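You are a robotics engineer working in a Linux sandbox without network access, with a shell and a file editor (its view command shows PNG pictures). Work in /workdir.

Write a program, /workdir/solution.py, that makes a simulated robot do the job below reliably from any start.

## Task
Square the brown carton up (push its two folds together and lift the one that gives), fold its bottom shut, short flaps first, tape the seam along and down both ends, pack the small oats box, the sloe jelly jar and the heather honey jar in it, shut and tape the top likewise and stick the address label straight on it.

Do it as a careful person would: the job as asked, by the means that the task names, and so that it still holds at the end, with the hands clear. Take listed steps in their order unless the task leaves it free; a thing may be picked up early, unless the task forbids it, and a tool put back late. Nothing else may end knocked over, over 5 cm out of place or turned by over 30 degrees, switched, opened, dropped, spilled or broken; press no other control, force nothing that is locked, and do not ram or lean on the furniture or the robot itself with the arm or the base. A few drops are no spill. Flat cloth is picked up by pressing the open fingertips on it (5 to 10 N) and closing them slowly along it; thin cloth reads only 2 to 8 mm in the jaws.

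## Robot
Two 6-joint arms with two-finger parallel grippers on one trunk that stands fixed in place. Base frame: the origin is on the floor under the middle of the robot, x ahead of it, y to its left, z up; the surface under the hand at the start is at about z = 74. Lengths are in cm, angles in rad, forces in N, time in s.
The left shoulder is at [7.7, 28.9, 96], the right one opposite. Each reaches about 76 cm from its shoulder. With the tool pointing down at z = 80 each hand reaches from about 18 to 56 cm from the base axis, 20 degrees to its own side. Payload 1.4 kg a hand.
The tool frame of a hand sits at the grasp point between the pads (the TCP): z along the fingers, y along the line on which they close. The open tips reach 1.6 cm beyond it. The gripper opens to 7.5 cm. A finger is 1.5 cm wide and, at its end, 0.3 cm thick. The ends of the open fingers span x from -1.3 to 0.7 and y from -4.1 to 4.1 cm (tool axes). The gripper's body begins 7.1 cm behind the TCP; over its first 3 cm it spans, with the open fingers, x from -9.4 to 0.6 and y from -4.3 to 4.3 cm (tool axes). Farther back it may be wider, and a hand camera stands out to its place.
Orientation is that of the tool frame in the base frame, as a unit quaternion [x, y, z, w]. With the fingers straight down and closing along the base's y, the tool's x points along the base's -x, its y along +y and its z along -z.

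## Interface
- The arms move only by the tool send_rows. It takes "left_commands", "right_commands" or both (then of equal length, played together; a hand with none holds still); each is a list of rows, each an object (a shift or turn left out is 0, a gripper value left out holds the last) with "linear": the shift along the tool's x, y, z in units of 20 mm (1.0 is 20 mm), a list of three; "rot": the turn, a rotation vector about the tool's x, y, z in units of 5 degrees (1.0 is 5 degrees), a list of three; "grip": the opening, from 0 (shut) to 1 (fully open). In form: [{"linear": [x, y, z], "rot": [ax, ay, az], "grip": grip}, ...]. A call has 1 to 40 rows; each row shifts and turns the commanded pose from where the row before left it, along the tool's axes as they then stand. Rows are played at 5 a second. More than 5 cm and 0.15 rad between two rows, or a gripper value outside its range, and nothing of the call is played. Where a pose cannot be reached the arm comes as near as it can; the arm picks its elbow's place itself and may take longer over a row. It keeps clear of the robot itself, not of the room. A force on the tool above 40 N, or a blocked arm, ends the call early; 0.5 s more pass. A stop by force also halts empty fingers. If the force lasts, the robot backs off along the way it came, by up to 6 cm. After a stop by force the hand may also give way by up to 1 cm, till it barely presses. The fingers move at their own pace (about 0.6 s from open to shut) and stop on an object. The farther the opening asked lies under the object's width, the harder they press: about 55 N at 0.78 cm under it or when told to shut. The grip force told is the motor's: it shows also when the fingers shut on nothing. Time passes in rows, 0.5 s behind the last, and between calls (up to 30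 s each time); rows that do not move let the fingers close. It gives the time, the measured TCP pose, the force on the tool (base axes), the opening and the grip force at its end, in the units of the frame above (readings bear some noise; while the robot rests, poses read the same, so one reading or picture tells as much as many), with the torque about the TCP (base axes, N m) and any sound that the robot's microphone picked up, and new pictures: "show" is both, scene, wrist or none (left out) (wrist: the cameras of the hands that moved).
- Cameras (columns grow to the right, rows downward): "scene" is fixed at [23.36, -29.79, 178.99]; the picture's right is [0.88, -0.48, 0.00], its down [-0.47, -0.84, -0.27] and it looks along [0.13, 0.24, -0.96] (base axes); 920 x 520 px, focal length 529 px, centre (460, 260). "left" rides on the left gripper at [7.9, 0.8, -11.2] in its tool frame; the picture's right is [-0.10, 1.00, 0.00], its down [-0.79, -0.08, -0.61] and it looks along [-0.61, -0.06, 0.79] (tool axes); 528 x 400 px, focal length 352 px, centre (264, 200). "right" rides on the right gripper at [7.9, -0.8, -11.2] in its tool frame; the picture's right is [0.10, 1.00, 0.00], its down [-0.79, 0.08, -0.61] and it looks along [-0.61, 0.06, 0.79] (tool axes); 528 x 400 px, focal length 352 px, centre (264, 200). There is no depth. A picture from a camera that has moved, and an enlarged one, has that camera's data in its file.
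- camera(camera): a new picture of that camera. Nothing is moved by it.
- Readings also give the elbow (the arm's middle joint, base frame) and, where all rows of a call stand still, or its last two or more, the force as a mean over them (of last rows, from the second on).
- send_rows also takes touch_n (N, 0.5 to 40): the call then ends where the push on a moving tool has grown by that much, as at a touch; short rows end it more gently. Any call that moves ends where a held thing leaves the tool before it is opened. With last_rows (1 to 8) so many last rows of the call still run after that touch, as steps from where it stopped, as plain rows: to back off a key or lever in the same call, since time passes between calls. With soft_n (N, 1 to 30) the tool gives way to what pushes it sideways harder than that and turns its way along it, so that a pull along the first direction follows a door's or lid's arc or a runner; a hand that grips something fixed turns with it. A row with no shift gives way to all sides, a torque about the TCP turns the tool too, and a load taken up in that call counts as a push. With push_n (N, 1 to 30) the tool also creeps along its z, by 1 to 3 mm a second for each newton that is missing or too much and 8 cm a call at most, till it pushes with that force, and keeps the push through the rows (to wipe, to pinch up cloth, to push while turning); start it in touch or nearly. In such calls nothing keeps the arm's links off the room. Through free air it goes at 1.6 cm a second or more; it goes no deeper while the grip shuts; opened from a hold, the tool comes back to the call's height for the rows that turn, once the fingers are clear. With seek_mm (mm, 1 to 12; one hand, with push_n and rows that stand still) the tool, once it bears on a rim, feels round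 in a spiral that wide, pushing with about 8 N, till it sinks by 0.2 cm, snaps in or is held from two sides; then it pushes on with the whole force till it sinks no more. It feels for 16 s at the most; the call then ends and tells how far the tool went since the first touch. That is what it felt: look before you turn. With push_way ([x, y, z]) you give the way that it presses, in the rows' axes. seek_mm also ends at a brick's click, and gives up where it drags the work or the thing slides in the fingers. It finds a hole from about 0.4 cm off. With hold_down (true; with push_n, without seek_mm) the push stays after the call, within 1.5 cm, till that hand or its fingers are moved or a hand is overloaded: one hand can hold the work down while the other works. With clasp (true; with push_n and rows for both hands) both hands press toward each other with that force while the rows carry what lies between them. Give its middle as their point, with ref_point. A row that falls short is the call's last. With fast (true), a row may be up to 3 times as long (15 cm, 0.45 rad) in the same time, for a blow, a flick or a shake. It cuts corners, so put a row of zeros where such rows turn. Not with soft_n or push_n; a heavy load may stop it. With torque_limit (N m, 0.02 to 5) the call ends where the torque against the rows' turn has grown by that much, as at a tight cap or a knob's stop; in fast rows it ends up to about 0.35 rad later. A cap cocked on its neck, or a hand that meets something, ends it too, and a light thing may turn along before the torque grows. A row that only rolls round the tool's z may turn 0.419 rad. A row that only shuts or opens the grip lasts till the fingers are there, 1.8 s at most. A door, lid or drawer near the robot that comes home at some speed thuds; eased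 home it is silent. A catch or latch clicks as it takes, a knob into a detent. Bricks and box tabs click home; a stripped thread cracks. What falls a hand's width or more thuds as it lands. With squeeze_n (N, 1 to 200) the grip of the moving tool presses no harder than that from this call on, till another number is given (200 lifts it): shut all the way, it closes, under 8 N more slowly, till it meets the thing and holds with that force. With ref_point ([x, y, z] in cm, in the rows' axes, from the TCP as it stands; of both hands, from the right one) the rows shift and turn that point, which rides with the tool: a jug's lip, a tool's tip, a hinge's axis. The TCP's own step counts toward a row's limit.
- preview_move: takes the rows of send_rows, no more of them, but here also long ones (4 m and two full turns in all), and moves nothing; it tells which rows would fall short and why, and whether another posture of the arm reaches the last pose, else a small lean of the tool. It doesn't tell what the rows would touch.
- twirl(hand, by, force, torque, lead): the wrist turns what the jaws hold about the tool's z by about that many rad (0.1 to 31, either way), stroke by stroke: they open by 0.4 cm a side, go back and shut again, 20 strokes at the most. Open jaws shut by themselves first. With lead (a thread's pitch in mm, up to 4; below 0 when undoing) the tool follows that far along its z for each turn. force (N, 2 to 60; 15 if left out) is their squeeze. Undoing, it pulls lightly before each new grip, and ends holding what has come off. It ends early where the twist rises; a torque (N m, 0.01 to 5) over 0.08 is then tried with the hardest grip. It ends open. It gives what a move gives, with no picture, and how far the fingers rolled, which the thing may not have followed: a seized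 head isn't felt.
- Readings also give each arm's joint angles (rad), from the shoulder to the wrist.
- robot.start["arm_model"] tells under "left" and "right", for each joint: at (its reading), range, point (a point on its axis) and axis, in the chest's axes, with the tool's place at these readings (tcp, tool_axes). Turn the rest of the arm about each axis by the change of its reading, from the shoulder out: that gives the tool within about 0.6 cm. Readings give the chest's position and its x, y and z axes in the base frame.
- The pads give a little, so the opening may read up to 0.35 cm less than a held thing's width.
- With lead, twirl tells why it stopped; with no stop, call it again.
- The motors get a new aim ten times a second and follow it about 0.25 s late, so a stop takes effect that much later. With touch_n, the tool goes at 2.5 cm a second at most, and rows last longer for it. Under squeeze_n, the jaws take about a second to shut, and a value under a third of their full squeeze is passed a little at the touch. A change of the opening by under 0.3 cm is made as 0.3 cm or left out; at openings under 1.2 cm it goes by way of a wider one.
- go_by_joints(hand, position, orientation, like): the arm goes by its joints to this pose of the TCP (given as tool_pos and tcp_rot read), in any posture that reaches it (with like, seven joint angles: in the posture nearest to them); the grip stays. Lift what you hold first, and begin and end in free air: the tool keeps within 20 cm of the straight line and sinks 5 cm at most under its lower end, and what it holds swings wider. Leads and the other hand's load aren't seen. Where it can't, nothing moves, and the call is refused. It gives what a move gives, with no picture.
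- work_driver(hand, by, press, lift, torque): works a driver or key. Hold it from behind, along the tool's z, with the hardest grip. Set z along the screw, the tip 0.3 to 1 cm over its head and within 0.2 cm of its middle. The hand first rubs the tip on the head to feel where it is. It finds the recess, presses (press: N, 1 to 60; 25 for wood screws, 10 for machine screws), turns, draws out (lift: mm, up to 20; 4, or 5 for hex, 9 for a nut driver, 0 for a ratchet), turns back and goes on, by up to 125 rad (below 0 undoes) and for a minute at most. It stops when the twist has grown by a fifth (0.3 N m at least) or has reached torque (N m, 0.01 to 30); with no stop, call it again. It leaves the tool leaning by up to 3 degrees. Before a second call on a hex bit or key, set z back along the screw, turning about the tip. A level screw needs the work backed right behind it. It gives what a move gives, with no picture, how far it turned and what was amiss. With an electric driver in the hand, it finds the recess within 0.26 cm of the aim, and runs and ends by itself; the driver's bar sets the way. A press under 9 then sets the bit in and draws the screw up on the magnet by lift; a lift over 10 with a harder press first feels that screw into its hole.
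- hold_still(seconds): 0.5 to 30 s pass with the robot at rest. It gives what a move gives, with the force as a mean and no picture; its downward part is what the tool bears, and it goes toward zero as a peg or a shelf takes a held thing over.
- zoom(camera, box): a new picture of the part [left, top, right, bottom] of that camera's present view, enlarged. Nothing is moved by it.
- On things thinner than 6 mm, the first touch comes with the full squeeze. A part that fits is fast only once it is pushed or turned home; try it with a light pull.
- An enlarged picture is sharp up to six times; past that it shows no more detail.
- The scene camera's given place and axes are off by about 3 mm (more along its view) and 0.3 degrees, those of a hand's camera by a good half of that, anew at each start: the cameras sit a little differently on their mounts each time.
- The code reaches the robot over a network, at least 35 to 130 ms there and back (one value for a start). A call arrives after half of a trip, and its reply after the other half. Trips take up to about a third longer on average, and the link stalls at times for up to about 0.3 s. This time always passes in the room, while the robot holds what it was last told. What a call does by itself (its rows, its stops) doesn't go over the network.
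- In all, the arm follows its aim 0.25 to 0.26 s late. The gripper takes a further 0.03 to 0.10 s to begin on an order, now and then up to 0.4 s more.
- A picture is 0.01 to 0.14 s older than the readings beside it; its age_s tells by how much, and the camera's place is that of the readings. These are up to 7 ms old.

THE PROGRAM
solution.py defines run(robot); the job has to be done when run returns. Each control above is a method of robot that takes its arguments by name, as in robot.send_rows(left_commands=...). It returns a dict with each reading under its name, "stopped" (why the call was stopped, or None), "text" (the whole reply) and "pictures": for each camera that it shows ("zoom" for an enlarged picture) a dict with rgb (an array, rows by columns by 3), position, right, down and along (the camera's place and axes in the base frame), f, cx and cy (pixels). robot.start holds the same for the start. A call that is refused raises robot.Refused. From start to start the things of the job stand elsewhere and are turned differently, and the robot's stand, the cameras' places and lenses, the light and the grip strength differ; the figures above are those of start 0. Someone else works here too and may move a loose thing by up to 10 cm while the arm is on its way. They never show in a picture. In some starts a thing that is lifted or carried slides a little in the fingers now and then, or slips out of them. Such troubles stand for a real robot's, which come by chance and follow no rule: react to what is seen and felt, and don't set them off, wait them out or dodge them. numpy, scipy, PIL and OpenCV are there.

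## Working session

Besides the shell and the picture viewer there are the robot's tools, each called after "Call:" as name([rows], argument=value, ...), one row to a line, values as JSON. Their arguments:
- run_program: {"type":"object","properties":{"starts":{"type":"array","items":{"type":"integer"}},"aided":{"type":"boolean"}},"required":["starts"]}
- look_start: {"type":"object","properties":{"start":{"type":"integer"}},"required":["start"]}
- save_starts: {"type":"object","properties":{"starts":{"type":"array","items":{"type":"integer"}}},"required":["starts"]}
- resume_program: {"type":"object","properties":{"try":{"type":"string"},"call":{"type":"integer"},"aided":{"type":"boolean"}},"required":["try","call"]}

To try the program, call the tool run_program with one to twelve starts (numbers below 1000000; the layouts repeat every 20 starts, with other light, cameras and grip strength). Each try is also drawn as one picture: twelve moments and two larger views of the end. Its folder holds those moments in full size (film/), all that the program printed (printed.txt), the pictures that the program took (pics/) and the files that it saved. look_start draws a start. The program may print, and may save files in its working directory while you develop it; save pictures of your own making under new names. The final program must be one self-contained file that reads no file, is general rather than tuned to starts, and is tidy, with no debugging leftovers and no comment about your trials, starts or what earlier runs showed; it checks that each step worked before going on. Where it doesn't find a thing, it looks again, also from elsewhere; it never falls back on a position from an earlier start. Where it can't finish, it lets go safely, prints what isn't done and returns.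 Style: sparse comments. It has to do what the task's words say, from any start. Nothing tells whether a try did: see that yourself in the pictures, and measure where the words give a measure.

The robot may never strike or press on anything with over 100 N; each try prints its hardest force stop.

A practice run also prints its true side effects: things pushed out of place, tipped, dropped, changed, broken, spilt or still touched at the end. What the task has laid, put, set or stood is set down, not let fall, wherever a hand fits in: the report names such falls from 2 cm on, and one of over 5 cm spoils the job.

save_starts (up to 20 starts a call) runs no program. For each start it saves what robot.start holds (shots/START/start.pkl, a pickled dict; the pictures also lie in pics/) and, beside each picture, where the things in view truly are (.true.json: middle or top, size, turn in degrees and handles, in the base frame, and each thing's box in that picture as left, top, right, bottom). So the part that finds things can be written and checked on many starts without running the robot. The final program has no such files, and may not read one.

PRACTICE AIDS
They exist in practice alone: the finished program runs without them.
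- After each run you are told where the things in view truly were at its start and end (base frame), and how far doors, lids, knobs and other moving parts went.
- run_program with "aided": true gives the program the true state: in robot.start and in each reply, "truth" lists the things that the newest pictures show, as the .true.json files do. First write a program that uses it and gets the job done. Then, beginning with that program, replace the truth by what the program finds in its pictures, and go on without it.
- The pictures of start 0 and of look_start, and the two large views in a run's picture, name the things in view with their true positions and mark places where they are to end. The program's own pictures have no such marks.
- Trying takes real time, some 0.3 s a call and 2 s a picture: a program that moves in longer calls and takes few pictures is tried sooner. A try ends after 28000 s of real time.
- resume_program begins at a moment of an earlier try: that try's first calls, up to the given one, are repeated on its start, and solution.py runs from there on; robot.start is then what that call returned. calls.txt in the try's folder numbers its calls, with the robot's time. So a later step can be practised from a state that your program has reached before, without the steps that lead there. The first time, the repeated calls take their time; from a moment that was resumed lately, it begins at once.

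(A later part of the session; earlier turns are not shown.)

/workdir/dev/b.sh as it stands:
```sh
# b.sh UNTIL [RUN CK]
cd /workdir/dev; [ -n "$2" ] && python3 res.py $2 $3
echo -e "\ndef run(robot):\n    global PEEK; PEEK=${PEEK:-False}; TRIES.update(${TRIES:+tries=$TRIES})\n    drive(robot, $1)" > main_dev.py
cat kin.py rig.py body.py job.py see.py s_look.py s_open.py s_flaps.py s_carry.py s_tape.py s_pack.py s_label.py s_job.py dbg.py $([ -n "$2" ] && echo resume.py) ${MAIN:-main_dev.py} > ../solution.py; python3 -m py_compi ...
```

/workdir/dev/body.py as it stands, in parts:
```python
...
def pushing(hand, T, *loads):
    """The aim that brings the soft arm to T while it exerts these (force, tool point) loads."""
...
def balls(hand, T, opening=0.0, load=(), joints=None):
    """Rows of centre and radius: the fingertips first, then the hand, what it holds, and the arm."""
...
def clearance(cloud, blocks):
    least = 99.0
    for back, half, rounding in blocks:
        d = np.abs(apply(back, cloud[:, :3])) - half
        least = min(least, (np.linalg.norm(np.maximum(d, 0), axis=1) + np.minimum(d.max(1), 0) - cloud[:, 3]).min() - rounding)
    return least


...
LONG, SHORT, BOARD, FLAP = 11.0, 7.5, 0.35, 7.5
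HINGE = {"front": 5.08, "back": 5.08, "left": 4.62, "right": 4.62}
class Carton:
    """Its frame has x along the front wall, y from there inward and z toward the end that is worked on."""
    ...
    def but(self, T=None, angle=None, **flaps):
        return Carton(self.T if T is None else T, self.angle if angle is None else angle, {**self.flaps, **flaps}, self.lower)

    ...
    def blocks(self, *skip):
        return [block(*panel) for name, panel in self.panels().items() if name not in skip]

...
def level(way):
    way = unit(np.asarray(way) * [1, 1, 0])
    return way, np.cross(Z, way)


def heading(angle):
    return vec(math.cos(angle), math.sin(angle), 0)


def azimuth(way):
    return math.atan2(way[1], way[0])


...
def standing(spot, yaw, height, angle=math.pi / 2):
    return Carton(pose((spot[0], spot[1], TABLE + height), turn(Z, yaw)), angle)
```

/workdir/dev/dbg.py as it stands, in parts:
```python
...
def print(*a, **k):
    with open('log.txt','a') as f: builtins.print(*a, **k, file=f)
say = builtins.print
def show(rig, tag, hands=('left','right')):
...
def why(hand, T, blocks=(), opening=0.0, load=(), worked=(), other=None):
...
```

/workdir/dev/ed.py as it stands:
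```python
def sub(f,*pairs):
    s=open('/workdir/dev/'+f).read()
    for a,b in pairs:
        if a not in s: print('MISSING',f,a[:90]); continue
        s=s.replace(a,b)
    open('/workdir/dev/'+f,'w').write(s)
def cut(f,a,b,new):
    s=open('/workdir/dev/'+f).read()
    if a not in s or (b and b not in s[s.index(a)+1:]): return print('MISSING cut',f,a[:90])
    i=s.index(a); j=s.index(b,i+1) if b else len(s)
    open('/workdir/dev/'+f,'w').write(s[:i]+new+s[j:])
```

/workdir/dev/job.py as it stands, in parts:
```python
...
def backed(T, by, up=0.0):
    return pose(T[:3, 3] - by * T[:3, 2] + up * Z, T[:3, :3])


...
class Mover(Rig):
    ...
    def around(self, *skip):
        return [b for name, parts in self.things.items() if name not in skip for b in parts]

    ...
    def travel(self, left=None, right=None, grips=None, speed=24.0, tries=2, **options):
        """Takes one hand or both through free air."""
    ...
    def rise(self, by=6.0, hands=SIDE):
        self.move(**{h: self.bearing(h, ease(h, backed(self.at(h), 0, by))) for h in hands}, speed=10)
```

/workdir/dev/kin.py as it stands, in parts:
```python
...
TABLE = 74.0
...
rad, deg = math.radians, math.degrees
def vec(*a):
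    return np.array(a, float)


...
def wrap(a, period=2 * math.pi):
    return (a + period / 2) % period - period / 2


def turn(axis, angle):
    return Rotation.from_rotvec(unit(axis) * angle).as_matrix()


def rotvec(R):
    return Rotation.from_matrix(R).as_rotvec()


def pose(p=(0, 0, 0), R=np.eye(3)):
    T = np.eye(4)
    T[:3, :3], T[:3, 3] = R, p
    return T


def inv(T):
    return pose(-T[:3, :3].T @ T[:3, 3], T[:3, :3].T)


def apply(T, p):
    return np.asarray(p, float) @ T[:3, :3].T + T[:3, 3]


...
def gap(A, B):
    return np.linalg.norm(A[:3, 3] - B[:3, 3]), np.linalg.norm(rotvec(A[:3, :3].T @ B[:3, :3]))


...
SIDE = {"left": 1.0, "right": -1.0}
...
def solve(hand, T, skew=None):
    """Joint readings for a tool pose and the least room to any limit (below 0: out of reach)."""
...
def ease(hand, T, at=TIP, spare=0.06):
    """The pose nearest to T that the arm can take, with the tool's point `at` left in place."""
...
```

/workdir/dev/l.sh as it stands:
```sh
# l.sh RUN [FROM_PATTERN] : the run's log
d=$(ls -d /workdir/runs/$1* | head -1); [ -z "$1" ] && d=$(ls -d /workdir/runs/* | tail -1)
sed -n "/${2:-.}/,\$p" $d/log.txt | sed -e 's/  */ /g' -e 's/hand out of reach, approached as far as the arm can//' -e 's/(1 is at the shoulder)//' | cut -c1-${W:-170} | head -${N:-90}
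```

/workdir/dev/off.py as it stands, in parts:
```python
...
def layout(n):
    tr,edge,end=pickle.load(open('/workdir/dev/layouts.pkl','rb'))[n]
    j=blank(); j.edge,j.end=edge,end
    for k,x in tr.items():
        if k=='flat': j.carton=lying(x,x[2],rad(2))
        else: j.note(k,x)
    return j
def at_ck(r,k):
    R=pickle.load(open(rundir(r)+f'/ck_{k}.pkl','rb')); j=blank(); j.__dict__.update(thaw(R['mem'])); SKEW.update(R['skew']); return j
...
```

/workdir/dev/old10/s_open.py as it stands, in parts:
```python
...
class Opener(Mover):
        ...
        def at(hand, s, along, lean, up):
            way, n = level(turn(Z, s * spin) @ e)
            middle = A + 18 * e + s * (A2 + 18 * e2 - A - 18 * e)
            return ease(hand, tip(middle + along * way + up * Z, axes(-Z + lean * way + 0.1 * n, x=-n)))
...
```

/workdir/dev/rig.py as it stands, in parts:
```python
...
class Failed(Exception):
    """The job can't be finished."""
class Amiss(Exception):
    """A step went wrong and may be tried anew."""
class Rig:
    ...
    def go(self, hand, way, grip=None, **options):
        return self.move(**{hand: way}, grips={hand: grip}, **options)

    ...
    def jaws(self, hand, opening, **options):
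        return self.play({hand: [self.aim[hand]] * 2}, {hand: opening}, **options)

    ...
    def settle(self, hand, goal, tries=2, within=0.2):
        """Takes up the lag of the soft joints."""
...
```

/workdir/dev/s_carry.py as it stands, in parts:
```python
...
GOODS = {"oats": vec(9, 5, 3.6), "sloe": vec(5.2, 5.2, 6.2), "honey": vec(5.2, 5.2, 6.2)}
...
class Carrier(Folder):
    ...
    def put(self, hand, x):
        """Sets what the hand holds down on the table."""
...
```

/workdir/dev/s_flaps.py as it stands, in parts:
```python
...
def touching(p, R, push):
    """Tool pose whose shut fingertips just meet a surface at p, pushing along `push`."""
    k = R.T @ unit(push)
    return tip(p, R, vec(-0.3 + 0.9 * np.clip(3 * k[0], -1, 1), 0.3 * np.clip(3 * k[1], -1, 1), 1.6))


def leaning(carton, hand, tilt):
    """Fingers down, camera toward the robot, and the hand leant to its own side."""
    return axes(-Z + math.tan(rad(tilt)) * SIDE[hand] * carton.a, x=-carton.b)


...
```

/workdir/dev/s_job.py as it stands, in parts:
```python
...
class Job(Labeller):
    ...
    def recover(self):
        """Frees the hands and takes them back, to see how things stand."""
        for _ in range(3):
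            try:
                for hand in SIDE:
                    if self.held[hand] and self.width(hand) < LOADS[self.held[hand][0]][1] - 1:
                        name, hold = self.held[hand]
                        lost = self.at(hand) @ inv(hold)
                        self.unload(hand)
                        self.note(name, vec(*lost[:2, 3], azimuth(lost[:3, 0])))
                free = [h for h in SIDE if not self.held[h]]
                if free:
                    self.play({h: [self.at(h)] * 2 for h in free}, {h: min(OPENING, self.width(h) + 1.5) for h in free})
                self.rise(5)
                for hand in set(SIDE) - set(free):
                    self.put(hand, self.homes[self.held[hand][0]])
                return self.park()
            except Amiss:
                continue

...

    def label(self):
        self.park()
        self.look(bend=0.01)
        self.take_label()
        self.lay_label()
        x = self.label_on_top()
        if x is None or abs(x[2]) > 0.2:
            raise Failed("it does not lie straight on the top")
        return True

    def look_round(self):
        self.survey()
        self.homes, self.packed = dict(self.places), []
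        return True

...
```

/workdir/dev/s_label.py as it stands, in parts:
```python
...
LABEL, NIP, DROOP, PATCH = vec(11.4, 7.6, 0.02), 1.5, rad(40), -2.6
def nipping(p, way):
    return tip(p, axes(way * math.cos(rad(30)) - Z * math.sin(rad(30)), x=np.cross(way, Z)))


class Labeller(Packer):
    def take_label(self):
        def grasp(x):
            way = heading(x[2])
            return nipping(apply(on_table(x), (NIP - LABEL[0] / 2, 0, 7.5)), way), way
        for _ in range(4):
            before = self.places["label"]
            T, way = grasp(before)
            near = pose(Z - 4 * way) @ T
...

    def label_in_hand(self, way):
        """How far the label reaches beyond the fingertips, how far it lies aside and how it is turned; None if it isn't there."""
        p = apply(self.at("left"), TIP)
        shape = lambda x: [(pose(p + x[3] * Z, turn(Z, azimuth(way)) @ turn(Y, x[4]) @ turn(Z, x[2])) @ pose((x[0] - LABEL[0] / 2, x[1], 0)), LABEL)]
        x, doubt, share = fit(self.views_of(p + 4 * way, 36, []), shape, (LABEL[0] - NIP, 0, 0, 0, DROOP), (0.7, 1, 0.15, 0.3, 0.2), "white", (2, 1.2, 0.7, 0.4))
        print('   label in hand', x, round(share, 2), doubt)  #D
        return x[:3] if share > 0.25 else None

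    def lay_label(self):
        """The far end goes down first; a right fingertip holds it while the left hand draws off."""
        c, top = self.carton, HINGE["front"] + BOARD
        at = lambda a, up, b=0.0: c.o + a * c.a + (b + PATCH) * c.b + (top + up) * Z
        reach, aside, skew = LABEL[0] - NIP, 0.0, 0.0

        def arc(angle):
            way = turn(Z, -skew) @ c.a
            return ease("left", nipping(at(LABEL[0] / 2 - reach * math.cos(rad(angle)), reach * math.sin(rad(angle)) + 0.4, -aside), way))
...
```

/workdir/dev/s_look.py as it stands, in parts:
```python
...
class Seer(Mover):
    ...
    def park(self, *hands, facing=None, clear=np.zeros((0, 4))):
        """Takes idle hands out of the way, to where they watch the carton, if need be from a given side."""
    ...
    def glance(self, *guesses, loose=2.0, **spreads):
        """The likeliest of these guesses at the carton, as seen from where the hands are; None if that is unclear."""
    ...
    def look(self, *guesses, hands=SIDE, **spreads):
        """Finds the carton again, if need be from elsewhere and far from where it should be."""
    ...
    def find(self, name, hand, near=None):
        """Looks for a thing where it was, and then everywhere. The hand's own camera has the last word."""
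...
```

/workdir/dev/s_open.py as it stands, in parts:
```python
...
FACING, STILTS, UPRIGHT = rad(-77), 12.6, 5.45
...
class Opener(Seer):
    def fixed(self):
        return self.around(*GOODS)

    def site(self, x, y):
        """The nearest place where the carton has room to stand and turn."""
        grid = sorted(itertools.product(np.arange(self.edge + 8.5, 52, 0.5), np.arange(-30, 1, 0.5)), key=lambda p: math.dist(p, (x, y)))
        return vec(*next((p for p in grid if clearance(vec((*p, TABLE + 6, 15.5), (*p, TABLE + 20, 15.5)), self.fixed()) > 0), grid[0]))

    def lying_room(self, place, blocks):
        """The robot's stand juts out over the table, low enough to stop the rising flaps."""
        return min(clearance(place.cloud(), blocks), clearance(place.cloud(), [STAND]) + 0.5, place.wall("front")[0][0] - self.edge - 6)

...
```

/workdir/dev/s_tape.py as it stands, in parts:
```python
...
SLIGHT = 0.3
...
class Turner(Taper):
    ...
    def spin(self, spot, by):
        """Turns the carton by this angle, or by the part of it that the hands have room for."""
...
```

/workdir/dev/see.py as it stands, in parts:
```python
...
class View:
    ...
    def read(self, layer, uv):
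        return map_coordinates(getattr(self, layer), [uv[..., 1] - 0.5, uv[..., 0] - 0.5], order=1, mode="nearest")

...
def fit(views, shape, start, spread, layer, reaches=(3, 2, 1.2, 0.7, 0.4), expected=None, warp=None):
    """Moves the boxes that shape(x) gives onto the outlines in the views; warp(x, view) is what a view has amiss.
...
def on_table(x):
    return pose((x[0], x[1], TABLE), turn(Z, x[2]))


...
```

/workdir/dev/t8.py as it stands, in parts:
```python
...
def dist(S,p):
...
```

```bash
cd /workdir/dev; sed -n '/^def solve/,$p' kin.py; grep -n "LOW\b.*=\|HIGH.*=" kin.py | head -3; cat > t3.py <<'E'
exec(open('off.py').read())
def nips(x):
    way=heading(x[2]); T=nipping(apply(on_table(x),(NIP-LABEL[0]/2,0,7.5)),way)
    return [pose(Z-4*way)@T, T, pose(3*Z-3*way)@T, pose(8*Z-10*way)@T]
for f in sorted(glob.glob('/workdir/runs/1[34]*_start*/ck_19.pkl')):
    r=f.split('/')[3]; j=at_ck(r,19); T=nips(j.places['label'])[1]
    say(r,j.places['label'].round(2),solve('left',T)[0].round(2),round(solve('left',T)[1],2),os.path.exists(f.replace('19.pkl','20.pkl')))
E
python3 t3.py; sed -n '/ck 19/,$p' /workdir/runs/140_start80/log.txt | cut -c1-170 | head
```

```text
def solve(hand, T, skew=None):
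    """Joint readings for a tool pose and the least room to any limit (below 0: out of reach)."""
    s, skew = SIDE[hand], SKEW[hand] if skew is None else skew
    x, z = T[:3, 0], T[:3, 2]
    joint = T[:3, 3] - OFFSET * x - HAND * z - vec(6, 30 * s, 96) - skew[6:]
    a = math.atan2(joint[1], joint[0])
    out = vec(math.cos(a), math.sin(a), 0)
    side = vec(-out[1], out[0], 0)
    pitch = wrap(math.atan2(z @ out, z[2]) - 2.4) + 2.4
    d = math.sin(pitch) * out + math.cos(pitch) * Z
    r, h = joint @ out - 2 - LINK * math.sin(pitch), joint[2] - LINK * math.cos(pitch)
    reach = math.hypot(r, h)
    inner = math.acos(max(-1, min(1, (reach ** 2 - UPPER ** 2 - FORE ** 2) / (2 * UPPER * FORE))))
    q1 = wrap(math.atan2(r, h) - 1) + 1 - math.atan2(FORE * math.sin(inner), UPPER + FORE * math.cos(inner))
    x0 = np.cross(side, d)
    q = vec(-s * a, q1, inner + BEND, pitch - q1 - inner - BEND, math.atan2(z @ d, -s * (z @ side)),
            math.atan2(-s * (x @ np.cross(z, x0)), x @ x0)) - skew[:6]
    room = min((q - LOW).min(), (HIGH - q).min(), (UPPER + FORE - 0.5 - reach) / 10)
    return q, room


def as_read(hand, T):
    return chain(hand, solve(hand, T)[0], AS_READ)[0]


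def as_true(hand, T):
    return chain(hand, solve(hand, T, AS_READ)[0])[0]


def ease(hand, T, at=TIP, spare=0.06):
    """The pose nearest to T that the arm can take, with the tool's point `at` left in place."""
    q, room = solve(hand, T)
    if room >= spare:
        return T
    low, high = LOW + spare, HIGH - spare
    low[2] = 0.62

    def miss(q):
        A = chain(hand, q)[0]
        return np.r_[apply(A, at) - apply(T, at), 0.5 * rotvec(A[:3, :3].T @ T[:3, :3])]
    return chain(hand, least_squares(miss, np.clip(q, low + 1e-3, high - 1e-3), bounds=(low, high)).x)[0]
68:LOW = vec(-2.58, -1.535, 0.035, -1.535, 0.035, -2.059)
69:HIGH = vec(3.02, 2.059, 3.054, 1.535, 3.106, 2.059)
140_start80 [50.81 14.99  0.53] [ 0.69  0.56  2.23 -0.15  2.53  2.58] -0.52 True
140_start84 [48.68  9.44 -0.27] [ 0.46  0.54  2.63 -1.08  1.77  1.61] 0.42 True
140_start86 [54.34 18.8  -0.62] [-0.11  0.59  2.32 -0.73  0.95  1.15] 0.73 True
140_start89 [54.68  6.94 -0.11] [ 0.54  0.6   2.38 -0.91  1.95  1.77] 0.29 True
140_start90 [52.06 -3.59  0.32] [0.97 0.79 1.73 0.08 2.54 2.61] -0.55 False
140_start91 [57.97 24.48 -0.24] [-0.1   0.6   2.35 -0.79  1.25  1.39] 0.67 False
140_start94 [62.8  12.68 -0.01] [ 0.36  0.7   2.11 -0.72  1.9   1.77] 0.28 True
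-- ck 19 call 633 real 1391
== label () t898
   look#267 slr [0.58] d0.09 o[ 39.  -12.7  79.2] yaw-81 th92 err[-0.2 -0.2] 0 th-1 flaps 90 90 90 91 / 90 90 90 90
   found label k0 0.39 true[51.  15.4 81.5] yaw-59.0 tilt0 err[-0.1 -0.4] -0
   [915.1] nipped | l [46.  12.1 82.3] e[-0.2  0.1 -0.2] r0.7 F[0 0 0] w0.00
   label in hand [ 9.89 -0.34  0.19  0.02  0.64] 0.82 [0.67 0.17 0.03 0.3  0.04]
   look#273 slr [0.68] d0.17 o[ 39.  -12.7  79.2] yaw-81 th92 err[-0.1 -0.1] 0 th0 flaps 90 90 90 91 / 90 90 90 90
   look#276 slr [0.64] d0.10 o[ 39.  -12.6  79.2] yaw-81 th92 err[-0.2 -0.2] 0 th-1 flaps 90 90 90 91 / 90 90 90 90
   label on top [ 0.54 -2.47 -0.02] 0.58
```

```bash
cd /workdir/dev; cat > t3.py <<'E'
exec(open('off.py').read())
def nips(x):
    way=heading(x[2]); T=nipping(apply(on_table(x),(NIP-LABEL[0]/2,0,7.5)),way)
    return [ease('left',W) for W in (pose(Z-4*way)@T, T, pose(3*Z-3*way)@T, pose(8*Z-10*way)@T)]
def shut(p,yaw=FACING):
    k=dict.fromkeys(HINGE,math.pi/2); c=standing(p,yaw,UPRIGHT); return Carton(c.T,flaps=k,lower=k)
for n in range(20):
    j=layout(n); b=j.site(38,-13); W=nips(j.places['label']); x=j.places['label']
    out=[round(min(clearance(balls('left',T,5.0),shut(b+(0,dy)).blocks()) for T in W),1) for dy in (2,0,-4,-8,-12)]
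    D=inv(nipping(apply(on_table(x),(NIP-LABEL[0]/2,0,7.5)),heading(x[2])))@W[1]
    say(n,b,round(deg(x[2])),out,np.degrees(rotvec(D[:3,:3])).round(0),min((why('left',T,j.around('label',*GOODS),5.0) for T in W),key=lambda s:float(s.split(':')[1])))
E
python3 t3.py
```

```text
0 [ 38. -13.] 31 [-1.5, -0.6, 3.0, 6.8, 10.6] [10.  9. 10.] j5:1.8
1 [ 34.5 -19. ] 6 [-0.5, 0.2, 3.7, 7.4, 11.2] [6. 6. 8.] stand:-0.4
2 [ 38. -13.] -19 [17.9, 19.8, 23.6, 27.5, 31.4] [0. 0. 0.] self:0.9
3 [ 38. -13.] -17 [20.5, 22.4, 26.3, 30.2, 34.0] [0. 0. 0.] self:1.6
4 [ 38. -13.] -14 [4.7, 6.4, 10.0, 13.7, 17.5] [0. 0. 0.] self:1.7
5 [ 36.  -14.5] 12 [-0.5, -0.5, -0.5, 0.9, 4.4] [6. 5. 7.] j5:1.8
6 [ 38. -13.] -36 [18.2, 20.1, 23.9, 27.8, 31.7] [0. 0. 0.] table:6.9
7 [ 38. -13.] -34 [9.3, 11.3, 15.3, 19.3, 23.3] [0. 0. 0.] self:1.8
8 [ 38. -13.] 35 [-1.5, -1.5, -1.0, 0.8, 4.5] [11.  9. 10.] j5:1.8
9 [ 38. -13.] -6 [1.3, 1.9, 4.8, 8.3, 12.0] [0. 0. 0.] j5:5.9
10 [ 33.  -14.5] 19 [-2.4, -2.4, -2.3, -2.3, -2.3] [13.  9. 10.] stand:0.9
11 [ 38. -13.] -13 [16.6, 18.6, 22.4, 26.3, 30.3] [0. 0. 0.] table:6.9
12 [ 42. -13.] 12 [3.8, 5.5, 9.1, 12.7, 16.5] [0. 0. 0.] j5:1.8
13 [ 38. -13.] -1 [7.7, 9.5, 13.2, 17.0, 20.8] [0. 0. 0.] self:1.6
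14 [ 42.5 -13. ] 0 [2.3, 3.7, 7.3, 11.0, 14.8] [0. 0. 0.] table:6.9
15 [ 38. -13.] 6 [2.9, 3.2, 3.7, 4.4, 6.5] [0. 0. 0.] j5:1.8
16 [ 43. -13.] 7 [2.7, 4.2, 7.7, 11.3, 15.1] [0. 0. 0.] j5:3.6
17 [ 37.5 -13. ] 0 [0.5, 1.3, 1.3, 3.1, 6.4] [0. 0. 0.] j5:1.8
18 [ 38. -13.] 28 [0.3, 1.9, 5.4, 9.2, 13.0] [6. 7. 8.] j5:1.8
19 [ 38. -13.] 0 [1.3, 1.3, 3.1, 6.4, 10.1] [0. 0. 0.] j5:3.0
```

```bash
cd /workdir/dev; cat > p1.py <<'E'
from ed import *
cut('s_label.py','class Labeller(Packer):','    def label_in_hand(','''def label_grasp(x):
    way = heading(x[2])
    return nipping(apply(on_table(x), (NIP - LABEL[0] / 2, 0, 7.5)), way), way


class Labeller(Packer):
    sticky = stuck = False

    def clear_feeder(self):
        """Shifts the carton aside if it stands where the hand has to go for the label."""
        T, way = label_grasp(self.places["label"])
        swept = np.vstack([balls("left", ease("left", pose(up * Z - back * way) @ T), 5.0) for back, up in ((0, 0), (4, 1), (10, 8))])
        for _ in range(4):
            c = self.carton
            print('   feeder room', round(clearance(swept, c.blocks()), 1))  #D
            if clearance(swept, c.blocks()) > 0.5:
                break
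            place = self.site(*c.o[:2], lambda p: clearance(swept, c.but(standing(p, FACING, UPRIGHT).T).blocks()) > 2.5)
            self.spin(place, np.clip(wrap(FACING - azimuth(c.a)), -SLIGHT, SLIGHT))
            self.park()
            self.look(bend=0.01)

    def take_label(self):
        for _ in range(4):
            before = self.places["label"]
            self.clear_feeder()
            T, way = label_grasp(before)
            near = ease("left", pose(Z - 4 * way) @ T)
            self.travel(left=ease("left", backed(near, 0, 3)), grips={"left": 5.0})
            self.go("left", near, speed=8)
            self.settle("left", near, tries=1)
            self.find("label", "left")
            if np.abs((self.places["label"] - before) * (1, 1, 10)).max() < 2:
                break
            self.rise(5, ["left"])
        T, way = label_grasp(self.places["label"])
        T = ease("left", T)
        self.go("left", pose(-2.5 * way) @ T, grip=3.0, speed=5)
        self.go("left", T, speed=4)
        self.settle("left", T, tries=1, within=0.4)
        self.jaws("left", 0, squeeze_n=20)
        self.sticky = True
        show(self, 'nipped', ('left',))  #D
        T = self.at("left")
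        self.go("left", [ease("left", pose(up * Z - back * way) @ T) for back, up in ((1, 1.5), (3, 3), (6, 5), (10, 8))], speed=4)

''')
cut('s_label.py','    def lay_label(self):',None,'''    def on_patch(self, a, b, up):
        c = self.carton
        return c.o + a * c.a + (b + PATCH) * c.b + (HINGE["front"] + BOARD + up) * Z

    def dab(self, a, b, up, force=0):
        return pushing("right", touching(self.on_patch(a, b, up), leaning(self.carton, "right", 25), -Z), -force * Z)

    def lay_label(self):
        """The far end goes down first; a right fingertip holds it while the left hand draws off."""
        reach, aside, skew = LABEL[0] - NIP, 0.0, 0.0

        def arc(angle):
            p = self.on_patch(LABEL[0] / 2 - reach * math.cos(rad(angle)), -aside, reach * math.sin(rad(angle)) + 0.4)
            return ease("left", nipping(p, turn(Z, -skew) @ self.carton.a))
        for _ in range(3):
            before = self.carton
            self.travel(left=ease("left", backed(arc(45), 0, 4)))
            self.settle("left", ease("left", backed(arc(45), 0, 4)), tries=1)
            seen = self.label_in_hand(level(self.at("left")[:3, 2])[0])
            if seen is None:
                self.sticky = False
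                raise Amiss("the label is not in the fingers")
            if gap(before.T, self.look(hands=["right"], loose=1.0, bend=0.01).T)[0] < 2:
                break
        reach, aside, skew = seen
        for angle in (52, 42, 32, 20, 10, 0):
            self.go("left", arc(angle) @ inv(self.at("left")) @ self.aim["left"], speed=4)
        self.sticky, self.stuck = False, True
        self.travel(right=self.dab(3.5, 0, 4), grips={"right": 0})
        self.go("right", [self.dab(*step) for step in ((3.5, 0, 0.5), (3.5, 0, 0, 6), (3.5, 0, 1.5), (0.5, 0, 1.5), (0.5, 0, 0, 6))], speed=5)
        self.go("left", backed(self.aim["left"], 0, 0.5), grip=1.3, rest=3)
        self.go("left", [pose(up * Z - back * self.carton.a) @ self.aim["left"] for back, up in ((4, 0), (9, 4))], speed=4)
        self.park("left")
        self.go("right", self.dab(0.5, 0, 2.5), speed=7)

    def press_label(self):
        way = []
        for a, b in ((-2, 0), (-4.6, -2.4), (-4.6, 2.4), (0, 2.4), (0, -2.4), (4.6, -2.4), (4.6, 2.4)):
            way += [self.dab(a, b, 1.8), self.dab(a, b, 0, 6), self.dab(a, b, 1.8)]
        self.travel(right=self.dab(-2, 0, 2.5), grips={"right": 0})
        self.go("right", way + [self.dab(4.6, 2.4, 5)], speed=7)
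        self.park("right")

    def label_on_top(self):
        """The label's place on the carton's top and its turn from the seam, or None."""
        c = self.glance(bend=0.01) or self.carton
        shape = lambda x: [(c.T @ pose((x[0], x[1], HINGE["front"] + BOARD), turn(Z, x[2])), LABEL)]
        x, _, share = fit(self.views, shape, (0, PATCH, 0), (3, 3, 0.3), "white")
        print('   label on top', x, round(share, 2))  #D
        return x if share > 0.3 else None
''')
cut('s_job.py','    def label(self):','    def look_round(','''    def label(self):
        if not (self.sticky or self.stuck):
            self.park()
            self.look(bend=0.01)
            self.take_label()
        if not self.stuck:
            self.lay_label()
        self.press_label()
        x = self.label_on_top()
        if x is None or abs(x[2]) > 0.2:
            raise Failed("it does not lie straight on the top")
        return True

''')
sub('s_job.py',
("""                free = [h for h in SIDE if not self.held[h]]
""","""                free = [h for h in SIDE if not self.held[h] and not (h == "left" and self.sticky)]
"""),
("""                for hand in set(SIDE) - set(free):
                    self.put(hand, self.homes[self.held[hand][0]])
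                return self.park()
""","""                for hand in SIDE:
                    if self.held[hand]:
                        self.put(hand, self.homes[self.held[hand][0]])
                return self.park("right") if self.sticky else self.park()
"""))
cut('s_open.py','    def site(self, x, y):','    def lying_room(','''    def site(self, x, y, suits=lambda place: True):
        """The nearest place where the carton has room to stand and turn."""
        grid = sorted(itertools.product(np.arange(self.edge + 8.5, 52, 0.5), np.arange(-38, 1, 0.5)), key=lambda p: math.dist(p, (x, y)))
        roomy = lambda p: clearance(vec((*p, TABLE + 6, 15.5), (*p, TABLE + 20, 15.5)), self.fixed()) > 0
        return vec(*next((p for p in grid if roomy(p) and suits(p)), grid[0]))

''')
E
python3 p1.py; cat s_main.py lint.py; ./b.sh 20 140_start90 19
```

```text
def run(robot):
    job = Job(robot)
    steps = job.steps()
    for k, (what, *step) in enumerate(steps):
        try:
            job.attempt(*step)
        except (Failed, robot.Refused) as error:
            print(f"Could not {what}: {error}.")
            print("Not done:", "; ".join(step[0] for step in steps[k:]))
            return job.recover()
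    print("Done.")
import ast,sys,builtins,symtable
src=open(sys.argv[1]).read(); tree=ast.parse(src); top=symtable.symtable(src,'s','exec')
G={s.get_name() for s in top.get_symbols() if s.is_assigned() or s.is_imported() or s.is_namespace()}|set(dir(builtins))
def walk(t):
    for s in t.get_symbols():
        if s.is_global() and s.is_referenced() and s.get_name() not in G: print('undefined',s.get_name(),'in',t.get_name(),t.get_lineno())
    for c in t.get_children(): walk(c)
walk(top)
def order(n,out):
    if isinstance(n,(ast.Lambda,ast.FunctionDef)): 
        if isinstance(n,ast.FunctionDef): out.append((n.name,1,n.lineno))
        return
    if isinstance(n,(ast.ListComp,ast.GeneratorExp,ast.DictComp,ast.SetComp)):
        sub=[]
        for g in n.generators: order(g.iter,sub); order(g.target,sub); [order(i,sub) for i in g.ifs]
        for f in ('elt','key','value'):
            if hasattr(n,f): order(getattr(n,f),sub)
        own={a for a,k,_ in sub if k}
        out+=[x for x in sub if x[0] not in own]; return
    if isinstance(n,ast.Name): out.append((n.id,isinstance(n.ctx,ast.Store),n.lineno)); return
    if isinstance(n,ast.Assign): order(n.value,out); [order(t,out) for t in n.targets]; return
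    if isinstance(n,ast.NamedExpr): order(n.value,out); order(n.target,out); return
    if isinstance(n,ast.ExceptHandler) and n.name: out.append((n.name,1,n.lineno))
    for c in ast.iter_child_nodes(n): order(c,out)
methods={f.name for c in ast.walk(tree) if isinstance(c,ast.ClassDef) for f in c.body if isinstance(f,ast.FunctionDef)}
attrs={n.attr for n in ast.walk(tree) if isinstance(n,ast.Attribute) and isinstance(n.ctx,ast.Store)}|methods|{'cradle','__dict__','gold','brown'}
for n in ast.walk(tree):
    if isinstance(n,ast.Attribute) and isinstance(n.value,ast.Name) and n.value.id=='self' and n.attr not in attrs: print('no attribute',n.attr,n.lineno)
for f in ast.walk(tree):
    if isinstance(f,ast.FunctionDef):
        out=[]; [order(s,out) for s in f.body]
        seen={a.arg for a in ast.walk(f.args) if isinstance(a,ast.arg)}|{x for g in ast.walk(f) if isinstance(g,(ast.Global,ast.Nonlocal)) for x in g.names}; stored={a for a,k,_ in out if k}
        for a,k,l in out:
            if k: seen.add(a)
            elif a in stored and a not in seen: print('used before set',a,f.name,l); seen.add(a)
        if len(sys.argv)>2:
            loads={n.id for n in ast.walk(f) if isinstance(n,ast.Name) and isinstance(n.ctx,ast.Load)}
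            for a in (stored|{a.arg for a in f.args.args})-loads-{'_','self'}: print('unused',a,f.name)
if len(sys.argv)>2:
    used={n.id for n in ast.walk(tree) if isinstance(n,ast.Name) and isinstance(n.ctx,ast.Load)}|{n.attr for n in ast.walk(tree) if isinstance(n,ast.Attribute) and isinstance(n.ctx,ast.Load)}
    print('never used:',sorted((G-set(dir(builtins))|attrs)-used))
140_start90 call 686
built
```

Call:
resume_program(try="140_start90", call=686, aided=true)

```text
start 90: the program ran to its end; ended at 1099 s after 52 calls; force stops 0; side effects: none; picture: runs/142_start90/film.png
truly, at the start (base frame, cm): brown carton middle [37.7, -29.7, 74.2], turned -116.0 degrees; small oats box middle [37.0, 12.7, 75.8], turned 154.0 degrees; brown carton inside top [33.7, -27.7, 81.8], turned -116.0 degrees; sloe jelly jar middle [26.6, -3.3, 77.1], turned -102.0 degrees; heather honey jar middle [25.5, 7.6, 77.1], turned -49.0 degrees; address label middle [51.8, -4.0, 81.5], turned -71.0 degrees; brown carton left bottom flap middle [31.6, -22.8, 74.8], turned to 0.0 degrees (shut 90.0, open 0.0); brown carton front bottom flap middle [29.7, -25.8, 74.2], turned to 0.0 degrees (shut 90.0, open 0.0); brown carton left wall middle [39.2, -26.5, 74.8], turned to 2.0 degrees (shut 90.0, open 0.0); brown carton back bottom flap middle [23.2, -39.3, 75.1], turned to 0.0 degrees (shut 90.0, open 0.0); brown carton back wall middle [31.1, -43.2, 75.1], turned to 178.0 degrees (shut 90.0, open 0.0); brown carton left top flap middle [46.9, -30.2, 74.8], turned to 0.0 degrees (shut 90.0, open 0.0); brown carton front top flap middle [45.7, -33.6, 74.2], turned to 0.0 degrees (shut 90.0, open 0.0); brown carton back top flap middle [39.1, -47.0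, 75.1], turned to 0.0 degrees (shut 90.0, open 0.0); label feeder middle [54.3, -3.1, 77.7], turned -71.0 degrees; carton leaflet middle [63.1, -34.4, 87.3], turned -92.0 degrees
truly, at the end (base frame, cm): brown carton middle [46.3, -28.3, 79.2], turned -79.0 degrees; address label middle [35.9, -29.2, 84.5], turned -169.0 degrees; brown carton back top flap middle [35.1, -31.2, 84.3], turned to 90.1 degrees (shut 90.0, open 0.0); brown carton back wall middle [31.3, -31.9, 79.2], turned to 92.3 degrees (shut 90.0, open 0.0); brown carton right top flap middle [40.1, -37.4, 83.9], turned to 91.0 degrees (shut 90.0, open 0.0); brown carton left top flap middle [37.5, -22.9, 83.9], turned to 89.9 degrees (shut 90.0, open 0.0); brown carton front top flap middle [42.5, -29.1, 84.3], turned to 90.2 degrees (shut 90.0, open 0.0); brown carton left wall middle [36.6, -19.2, 79.2], turned to 87.7 degrees (shut 90.0, open 0.0); brown carton right wall middle [41.0, -41.1, 79.2], turned to 87.7 degrees (shut 90.0, open 0.0); label feeder middle [54.3, -3.1, 77.7], turned -71.0 degrees
truly, parts that move: brown carton left bottom flap turns from 90 (shut) to 0 (open) degrees: 0 at the start, -2 to 172 on the way, 89.7 at the end; brown carton front bottom flap turns from 90 (shut) to 0 (open) degrees: 0 at the start, -1.5 to 90.4 on the way, 90 at the end; brown carton left wall turns from 90 (shut) to 0 (open) degrees: 2 at the start, 2 to 135 on the way, 87.7 at the end; brown carton back bottom flap turns from 90 (shut) to 0 (open) degrees: 0 at the start, -6.4 to 90.4 on the way, 90 at the end; brown carton back wall turns from 90 (shut) to 0 (open) degrees: 178 at the start, 45 to 178 on the way, 92.3 at the end; brown carton left top flap turns from 90 (shut) to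 0 (open) degrees: 0 at the start, -55.4 to 111.9 on the way, 89.9 at the end; brown carton front top flap turns from 90 (shut) to 0 (open) degrees: 0 at the start, -19.9 to 90.3 on the way, 90.2 at the end; brown carton back top flap turns from 90 (shut) to 0 (open) degrees: 0 at the start, -18.4 to 90.4 on the way, 90.1 at the end
reached 20
```

```bash
cd /workdir/dev; N=30 W=150 ./l.sh 142; ls /workdir/runs/142_start90/film | tail -3
```

```text
-- ck 19 call 686 real 0
== label () t1016
 look#3 slr [0.62] d0.12 o[ 34.2 -14.7 79.2] yaw-85 th92 err[0.3 0.2] 0 th0 flaps 90 90 90 91 / 90 90 90 90
 feeder room -2.1
 spin 8 1 1.6
 look#6 slr [0.74] d0.21 o[ 34.2 -14.7 79.2] yaw-85 th92 err[0.4 0.3] 0 th-0 flaps 90 90 90 91 / 90 90 90 90
 look#9 slr [0.67] d0.15 o[ 38.8 -30.1 79.2] yaw-79 th92 err[0.4 0.1] 0 th-1 flaps 90 90 90 91 / 90 90 90 90
 look#12 slr [0.58] d0.16 o[ 38.8 -30.1 79.2] yaw-79 th92 err[0.3 0.1] 2 th-1 flaps 90 90 90 91 / 90 90 90 90
 feeder room 1.6
 found label k0 0.59 true[51.8 -4. 81.5] yaw-71.0 tilt0 err[0.5 0.5] 0
 [1047.7] nipped | l [46.9 -5.4 82.3] e[-0.1 0.2 0.7] r1.9 F[-4 2 0] w0.23
 label in hand [9.54 0.43 0.24 0.03 0.91] 0.9 [0.66 0.16 0.03 0.3 0.06]
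 look#18 slr [0.56] d0.14 o[ 38.8 -30.1 79.2] yaw-79 th92 err[0.3 0.1] 1 th-0 flaps 90 90 90 91 / 90 90 90 90
 look#21 slr [0.5] d0.16 o[ 38.8 -30.1 79.2] yaw-79 th92 err[0.4 0.2] 1 th-0 flaps 90 90 90 91 / 90 90 90 90
 label on top [-1.5 -2.78 0. ] 0.7
09_800s.png
10_939s.png
11_1099s.png
```

```bash
cd /workdir/dev; ./b.sh 20
```

```text
built
```

Call:
run_program(starts=[101,102,103,105,107,108,112,113,115,116,117,119], aided=true)

```text
start 101: the program ran to its end; ended at 727 s after 493 calls; force stops 0; side effects: parcel honey was dropped, not set down; heather honey jar was let fall 13 cm into its place; picture: runs/143_start101/film.png
truly, at the start (base frame, cm): brown carton middle [40.1, -21.4, 74.2], turned -64.0 degrees; small oats box middle [34.3, -2.8, 75.8], turned 89.0 degrees; brown carton inside top [36.1, -23.3, 81.8], turned -64.0 degrees; sloe jelly jar middle [27.0, 19.0, 77.1], turned 145.0 degrees; heather honey jar middle [26.5, 9.5, 77.1], turned -51.0 degrees; address label middle [44.1, 1.3, 81.5], turned -84.0 degrees; brown carton left bottom flap middle [30.9, -21.9, 74.8], turned to 0.0 degrees (shut 90.0, open 0.0); brown carton left wall middle [38.5, -18.2, 74.8], turned to 2.0 degrees (shut 90.0, open 0.0); brown carton front bottom flap middle [32.1, -25.3, 74.2], turned to 0.0 degrees (shut 90.0, open 0.0); brown carton left top flap middle [46.2, -14.6, 74.8], turned to 0.0 degrees (shut 90.0, open 0.0); brown carton front top flap middle [48.1, -17.6, 74.2], turned to 0.0 degrees (shut 90.0, open 0.0); label feeder middle [46.7, 1.6, 77.7], turned -84.0 degrees; brown carton back bottom flap middle [38.6, -38.8, 75.1], turned to 0.0 degrees (shut 90.0, open 0.0); brown carton back wall middle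 [46.6, -34.9, 75.1], turned to 178.0 degrees (shut 90.0, open 0.0); brown carton back top flap middle [54.6, -31.1, 75.1], turned to 0.0 degrees (shut 90.0, open 0.0); carton leaflet middle [71.9, -32.1, 87.3], turned -77.0 degrees
truly, at the end (base frame, cm): brown carton middle [23.8, -16.9, 79.2], turned 100.0 degrees; small oats box middle [35.6, -16.0, 76.4], turned 97.0 degrees; brown carton inside top [31.3, -15.6, 74.8], turned 100.0 degrees; sloe jelly jar middle [29.7, -22.2, 77.8], turned 152.0 degrees; heather honey jar middle [33.5, 10.6, 76.6], turned -89.0 degrees; address label middle [44.1, 1.4, 81.5], turned -85.0 degrees; brown carton front top flap middle [23.8, -16.9, 88.1], turned to 1.1 degrees (shut 90.0, open 0.0); brown carton left top flap middle [33.5, -28.2, 87.4], turned to -25.8 degrees (shut 90.0, open 0.0); brown carton right top flap middle [29.2, -2.9, 87.4], turned to -25.3 degrees (shut 90.0, open 0.0); brown carton back top flap middle [38.9, -14.2, 88.1], turned to 0.6 degrees (shut 90.0, open 0.0); brown carton left wall middle [33.2, -26.6, 79.2], turned to 89.3 degrees (shut 90.0, open 0.0); brown carton left bottom flap middle [32.5, -22.8, 74.6], turned to 90.0 degrees (shut 90.0, open 0.0); brown carton right wall middle [29.5, -4.5, 79.2], turned to 89.3 degrees (shut 90.0, open 0.0); brown carton front bottom flap middle [27.5, -16.3, 74.2], turned to 90.3 degrees (shut 90.0, open 0.0); brown carton back wall middle [38.9, -14.2, 79.2], turned to 90.7 degrees (shut 90.0, open 0.0); brown carton back bottom flap middle [35.1, -14.8, 74.2], turned to 90.3 degrees (shut 90.0, open 0.0)
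truly, parts that move: brown carton left bottom flap turns from 90 (shut) to 0 (open) degrees: 0 at the start, -1.5 to 170 on the way, 90 at the end; brown carton left wall turns from 90 (shut) to 0 (open) degrees: 2 at the start, 2 to 135 on the way, 89.3 at the end; brown carton front bottom flap turns from 90 (shut) to 0 (open) degrees: 0 at the start, -1.6 to 90.4 on the way, 90.3 at the end; brown carton left top flap turns from 90 (shut) to 0 (open) degrees: 0 at the start, -55.6 to 2.1 on the way, -25.8 at the end; brown carton front top flap turns from 90 (shut) to 0 (open) degrees: 0 at the start, -0.9 to 8.5 on the way, 1.1 at the end; brown carton back bottom flap turns from 90 (shut) to 0 (open) degrees: 0 at the start, -8.9 to 90.4 on the way, 90.3 at the end; brown carton back wall turns from 90 (shut) to 0 (open) degrees: 178 at the start, 45 to 178 on the way, 90.7 at the end; brown carton back top flap turns from 90 (shut) to 0 (open) degrees: 0 at the start, 0 to 4.3 on the way, 0.6 at the end
FAILED 14 pack the honey the honey was not found again

start 102: the program ran to its end; ended at 999 s after 724 calls; force stops 0; side effects: none; picture: runs/143_start102/film.png
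truly, at the start (base frame, cm): brown carton middle [34.8, -13.6, 74.2], turned -87.0 degrees; small oats box middle [28.6, 32.1, 75.8], turned -26.0 degrees; brown carton inside top [30.4, -13.8, 81.8], turned -87.0 degrees; sloe jelly jar middle [22.2, 13.4, 77.1], turned 87.0 degrees; heather honey jar middle [35.9, 7.0, 77.1], turned -150.0 degrees; address label middle [44.8, 21.3, 81.5], turned -109.0 degrees; brown carton left wall middle [34.7, -10.1, 74.8], turned to 2.0 degrees (shut 90.0, open 0.0); brown carton left bottom flap middle [26.2, -10.5, 74.8], turned to 0.0 degrees (shut 90.0, open 0.0); brown carton front bottom flap middle [26.0, -14.0, 74.2], turned to 0.0 degrees (shut 90.0, open 0.0); label feeder middle [47.2, 20.4, 77.7], turned -109.0 degrees; brown carton left top flap middle [43.1, -9.6, 74.8], turned to 0.0 degrees (shut 90.0, open 0.0); brown carton front top flap middle [43.7, -13.1, 74.2], turned to 0.0 degrees (shut 90.0, open 0.0); brown carton back wall middle [35.6, -28.5, 75.1], turned to 178.0 degrees (shut 90.0, open 0.0); brown carton back bottom flap middle [26.7, -29.0, 75.1], turned to 0.0 degrees (shut 90.0, open 0.0); brown carton back top flap middle [44.5, -28.1, 75.1], turned to 0.0 degrees (shut 90.0, open 0.0); carton leaflet middle [67.3, -13.8, 87.3], turned -94.0 degrees
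truly, at the end (base frame, cm): brown carton middle [46.2, -11.0, 79.2], turned -81.0 degrees; address label middle [36.0, -12.7, 84.5], turned -171.0 degrees; brown carton right top flap middle [39.8, -19.7, 83.9], turned to 90.6 degrees (shut 90.0, open 0.0); brown carton right wall middle [40.5, -23.4, 79.2], turned to 88.4 degrees (shut 90.0, open 0.0); brown carton back top flap middle [34.9, -13.2, 84.3], turned to 89.8 degrees (shut 90.0, open 0.0); brown carton back wall middle [31.2, -13.9, 79.2], turned to 91.6 degrees (shut 90.0, open 0.0); red tape gun middle [39.1, -54.7, 76.9], turned 24.0 degrees; brown carton front top flap middle [42.5, -11.6, 84.3], turned to 90.2 degrees (shut 90.0, open 0.0); brown carton left top flap middle [37.6, -5.1, 83.9], turned to 89.9 degrees (shut 90.0, open 0.0); brown carton back bottom flap middle [34.9, -13.2, 74.2], turned to 90.0 degrees (shut 90.0, open 0.0); brown carton left wall middle [36.8, -1.4, 79.2], turned to 88.4 degrees (shut 90.0, open 0.0); label feeder middle [47.2, 20.4, 77.7], turned -109.0 degrees
truly, parts that move: brown carton left wall turns from 90 (shut) to 0 (open) degrees: 2 at the start, 2 to 135 on the way, 88.4 at the end; brown carton left bottom flap turns from 90 (shut) to 0 (open) degrees: 0 at the start, -0.1 to 172 on the way, 89.7 at the end; brown carton front bottom flap turns from 90 (shut) to 0 (open) degrees: 0 at the start, -2.3 to 90.4 on the way, 90 at the end; brown carton left top flap turns from 90 (shut) to 0 (open) degrees: 0 at the start, -54.6 to 114 on the way, 89.9 at the end; brown carton front top flap turns from 90 (shut) to 0 (open) degrees: 0 at the start, -20.6 to 90.3 on the way, 90.2 at the end; brown carton back wall turns from 90 (shut) to 0 (open)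 degrees: 178 at the start, 45 to 178 on the way, 91.6 at the end; brown carton back bottom flap turns from 90 (shut) to 0 (open) degrees: 0 at the start, -6 to 90.4 on the way, 90 at the end; brown carton back top flap turns from 90 (shut) to 0 (open) degrees: 0 at the start, -25.3 to 90.4 on the way, 89.8 at the end
reached 20

start 103: the program ran to its end; ended at 1198 s after 835 calls; force stops 0; side effects: none; picture: runs/143_start103/film.png
truly, at the start (base frame, cm): small oats box middle [35.7, 31.1, 75.8], turned 81.0 degrees; brown carton inside top [37.1, -11.6, 81.8], turned -82.0 degrees; sloe jelly jar middle [40.1, 8.2, 77.1], turned -162.0 degrees; heather honey jar middle [53.6, 11.1, 77.1], turned -24.0 degrees; address label middle [46.5, 25.1, 81.5], turned -107.0 degrees; brown carton left bottom flap middle [32.7, -8.7, 74.8], turned to 0.0 degrees (shut 90.0, open 0.0); brown carton front bottom flap middle [32.8, -12.3, 74.2], turned to 0.0 degrees (shut 90.0, open 0.0); brown carton left wall middle [41.1, -7.5, 74.8], turned to 2.0 degrees (shut 90.0, open 0.0); brown carton back bottom flap middle [34.9, -27.1, 75.1], turned to 0.0 degrees (shut 90.0, open 0.0); brown carton left top flap middle [49.5, -6.3, 74.8], turned to 0.0 degrees (shut 90.0, open 0.0); brown carton back wall middle [43.7, -25.8, 75.1], turned to 178.0 degrees (shut 90.0, open 0.0); brown carton front top flap middle [50.4, -9.7, 74.2], turned to 0.0 degrees (shut 90.0, open 0.0); brown carton back top flap middle [52.5, -24.6, 75.1], turned to 0.0 degrees (shut 90.0, open 0.0); label feeder middle [49.0, 24.3, 77.7], turned -107.0 degrees
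truly, at the end (base frame, cm): brown carton middle [46.7, -11.4, 79.2], turned -80.0 degrees; address label middle [36.5, -13.7, 84.5], turned -172.0 degrees; brown carton right top flap middle [40.3, -20.0, 83.8], turned to 91.1 degrees (shut 90.0, open 0.0); brown carton right wall middle [41.0, -23.8, 79.2], turned to 89.1 degrees (shut 90.0, open 0.0); brown carton back top flap middle [35.4, -13.5, 84.3], turned to 90.3 degrees (shut 90.0, open 0.0); brown carton back wall middle [31.6, -14.1, 79.2], turned to 90.9 degrees (shut 90.0, open 0.0); brown carton right bottom flap middle [40.3, -20.0, 74.5], turned to 89.7 degrees (shut 90.0, open 0.0); brown carton left top flap middle [38.0, -5.5, 83.9], turned to 90.0 degrees (shut 90.0, open 0.0); brown carton front top flap middle [43.0, -12.0, 84.3], turned to 90.2 degrees (shut 90.0, open 0.0); brown carton left wall middle [37.3, -1.7, 79.2], turned to 89.1 degrees (shut 90.0, open 0.0); red tape gun middle [50.7, -53.3, 76.9], turned 27.0 degrees; label feeder middle [49.0, 24.3, 77.7], turned -107.0 degrees
truly, parts that move: brown carton left bottom flap turns from 90 (shut) to 0 (open) degrees: 0 at the start, -0.9 to 166.5 on the way, 89.7 at the end; brown carton front bottom flap turns from 90 (shut) to 0 (open) degrees: 0 at the start, -1.5 to 90.3 on the way, 90 at the end; brown carton left wall turns from 90 (shut) to 0 (open) degrees: 2 at the start, 2 to 135 on the way, 89.1 at the end; brown carton back bottom flap turns from 90 (shut) to 0 (open) degrees: 0 at the start, -8.1 to 90.3 on the way, 90 at the end; brown carton left top flap turns from 90 (shut) to 0 (open) degrees: 0 at the start, -50 to 110.3 on the way, 90 at the end; brown carton back wall turns from 90 (shut) to 0 (open)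 degrees: 178 at the start, 45 to 178 on the way, 90.9 at the end; brown carton front top flap turns from 90 (shut) to 0 (open) degrees: 0 at the start, -20.7 to 90.3 on the way, 90.2 at the end; brown carton back top flap turns from 90 (shut) to 0 (open) degrees: 0 at the start, -27.1 to 90.3 on the way, 90.3 at the end
reached 20

start 105: the program ran to its end; ended at 1148 s after 719 calls; force stops 0; side effects: none; picture: runs/143_start105/film.png
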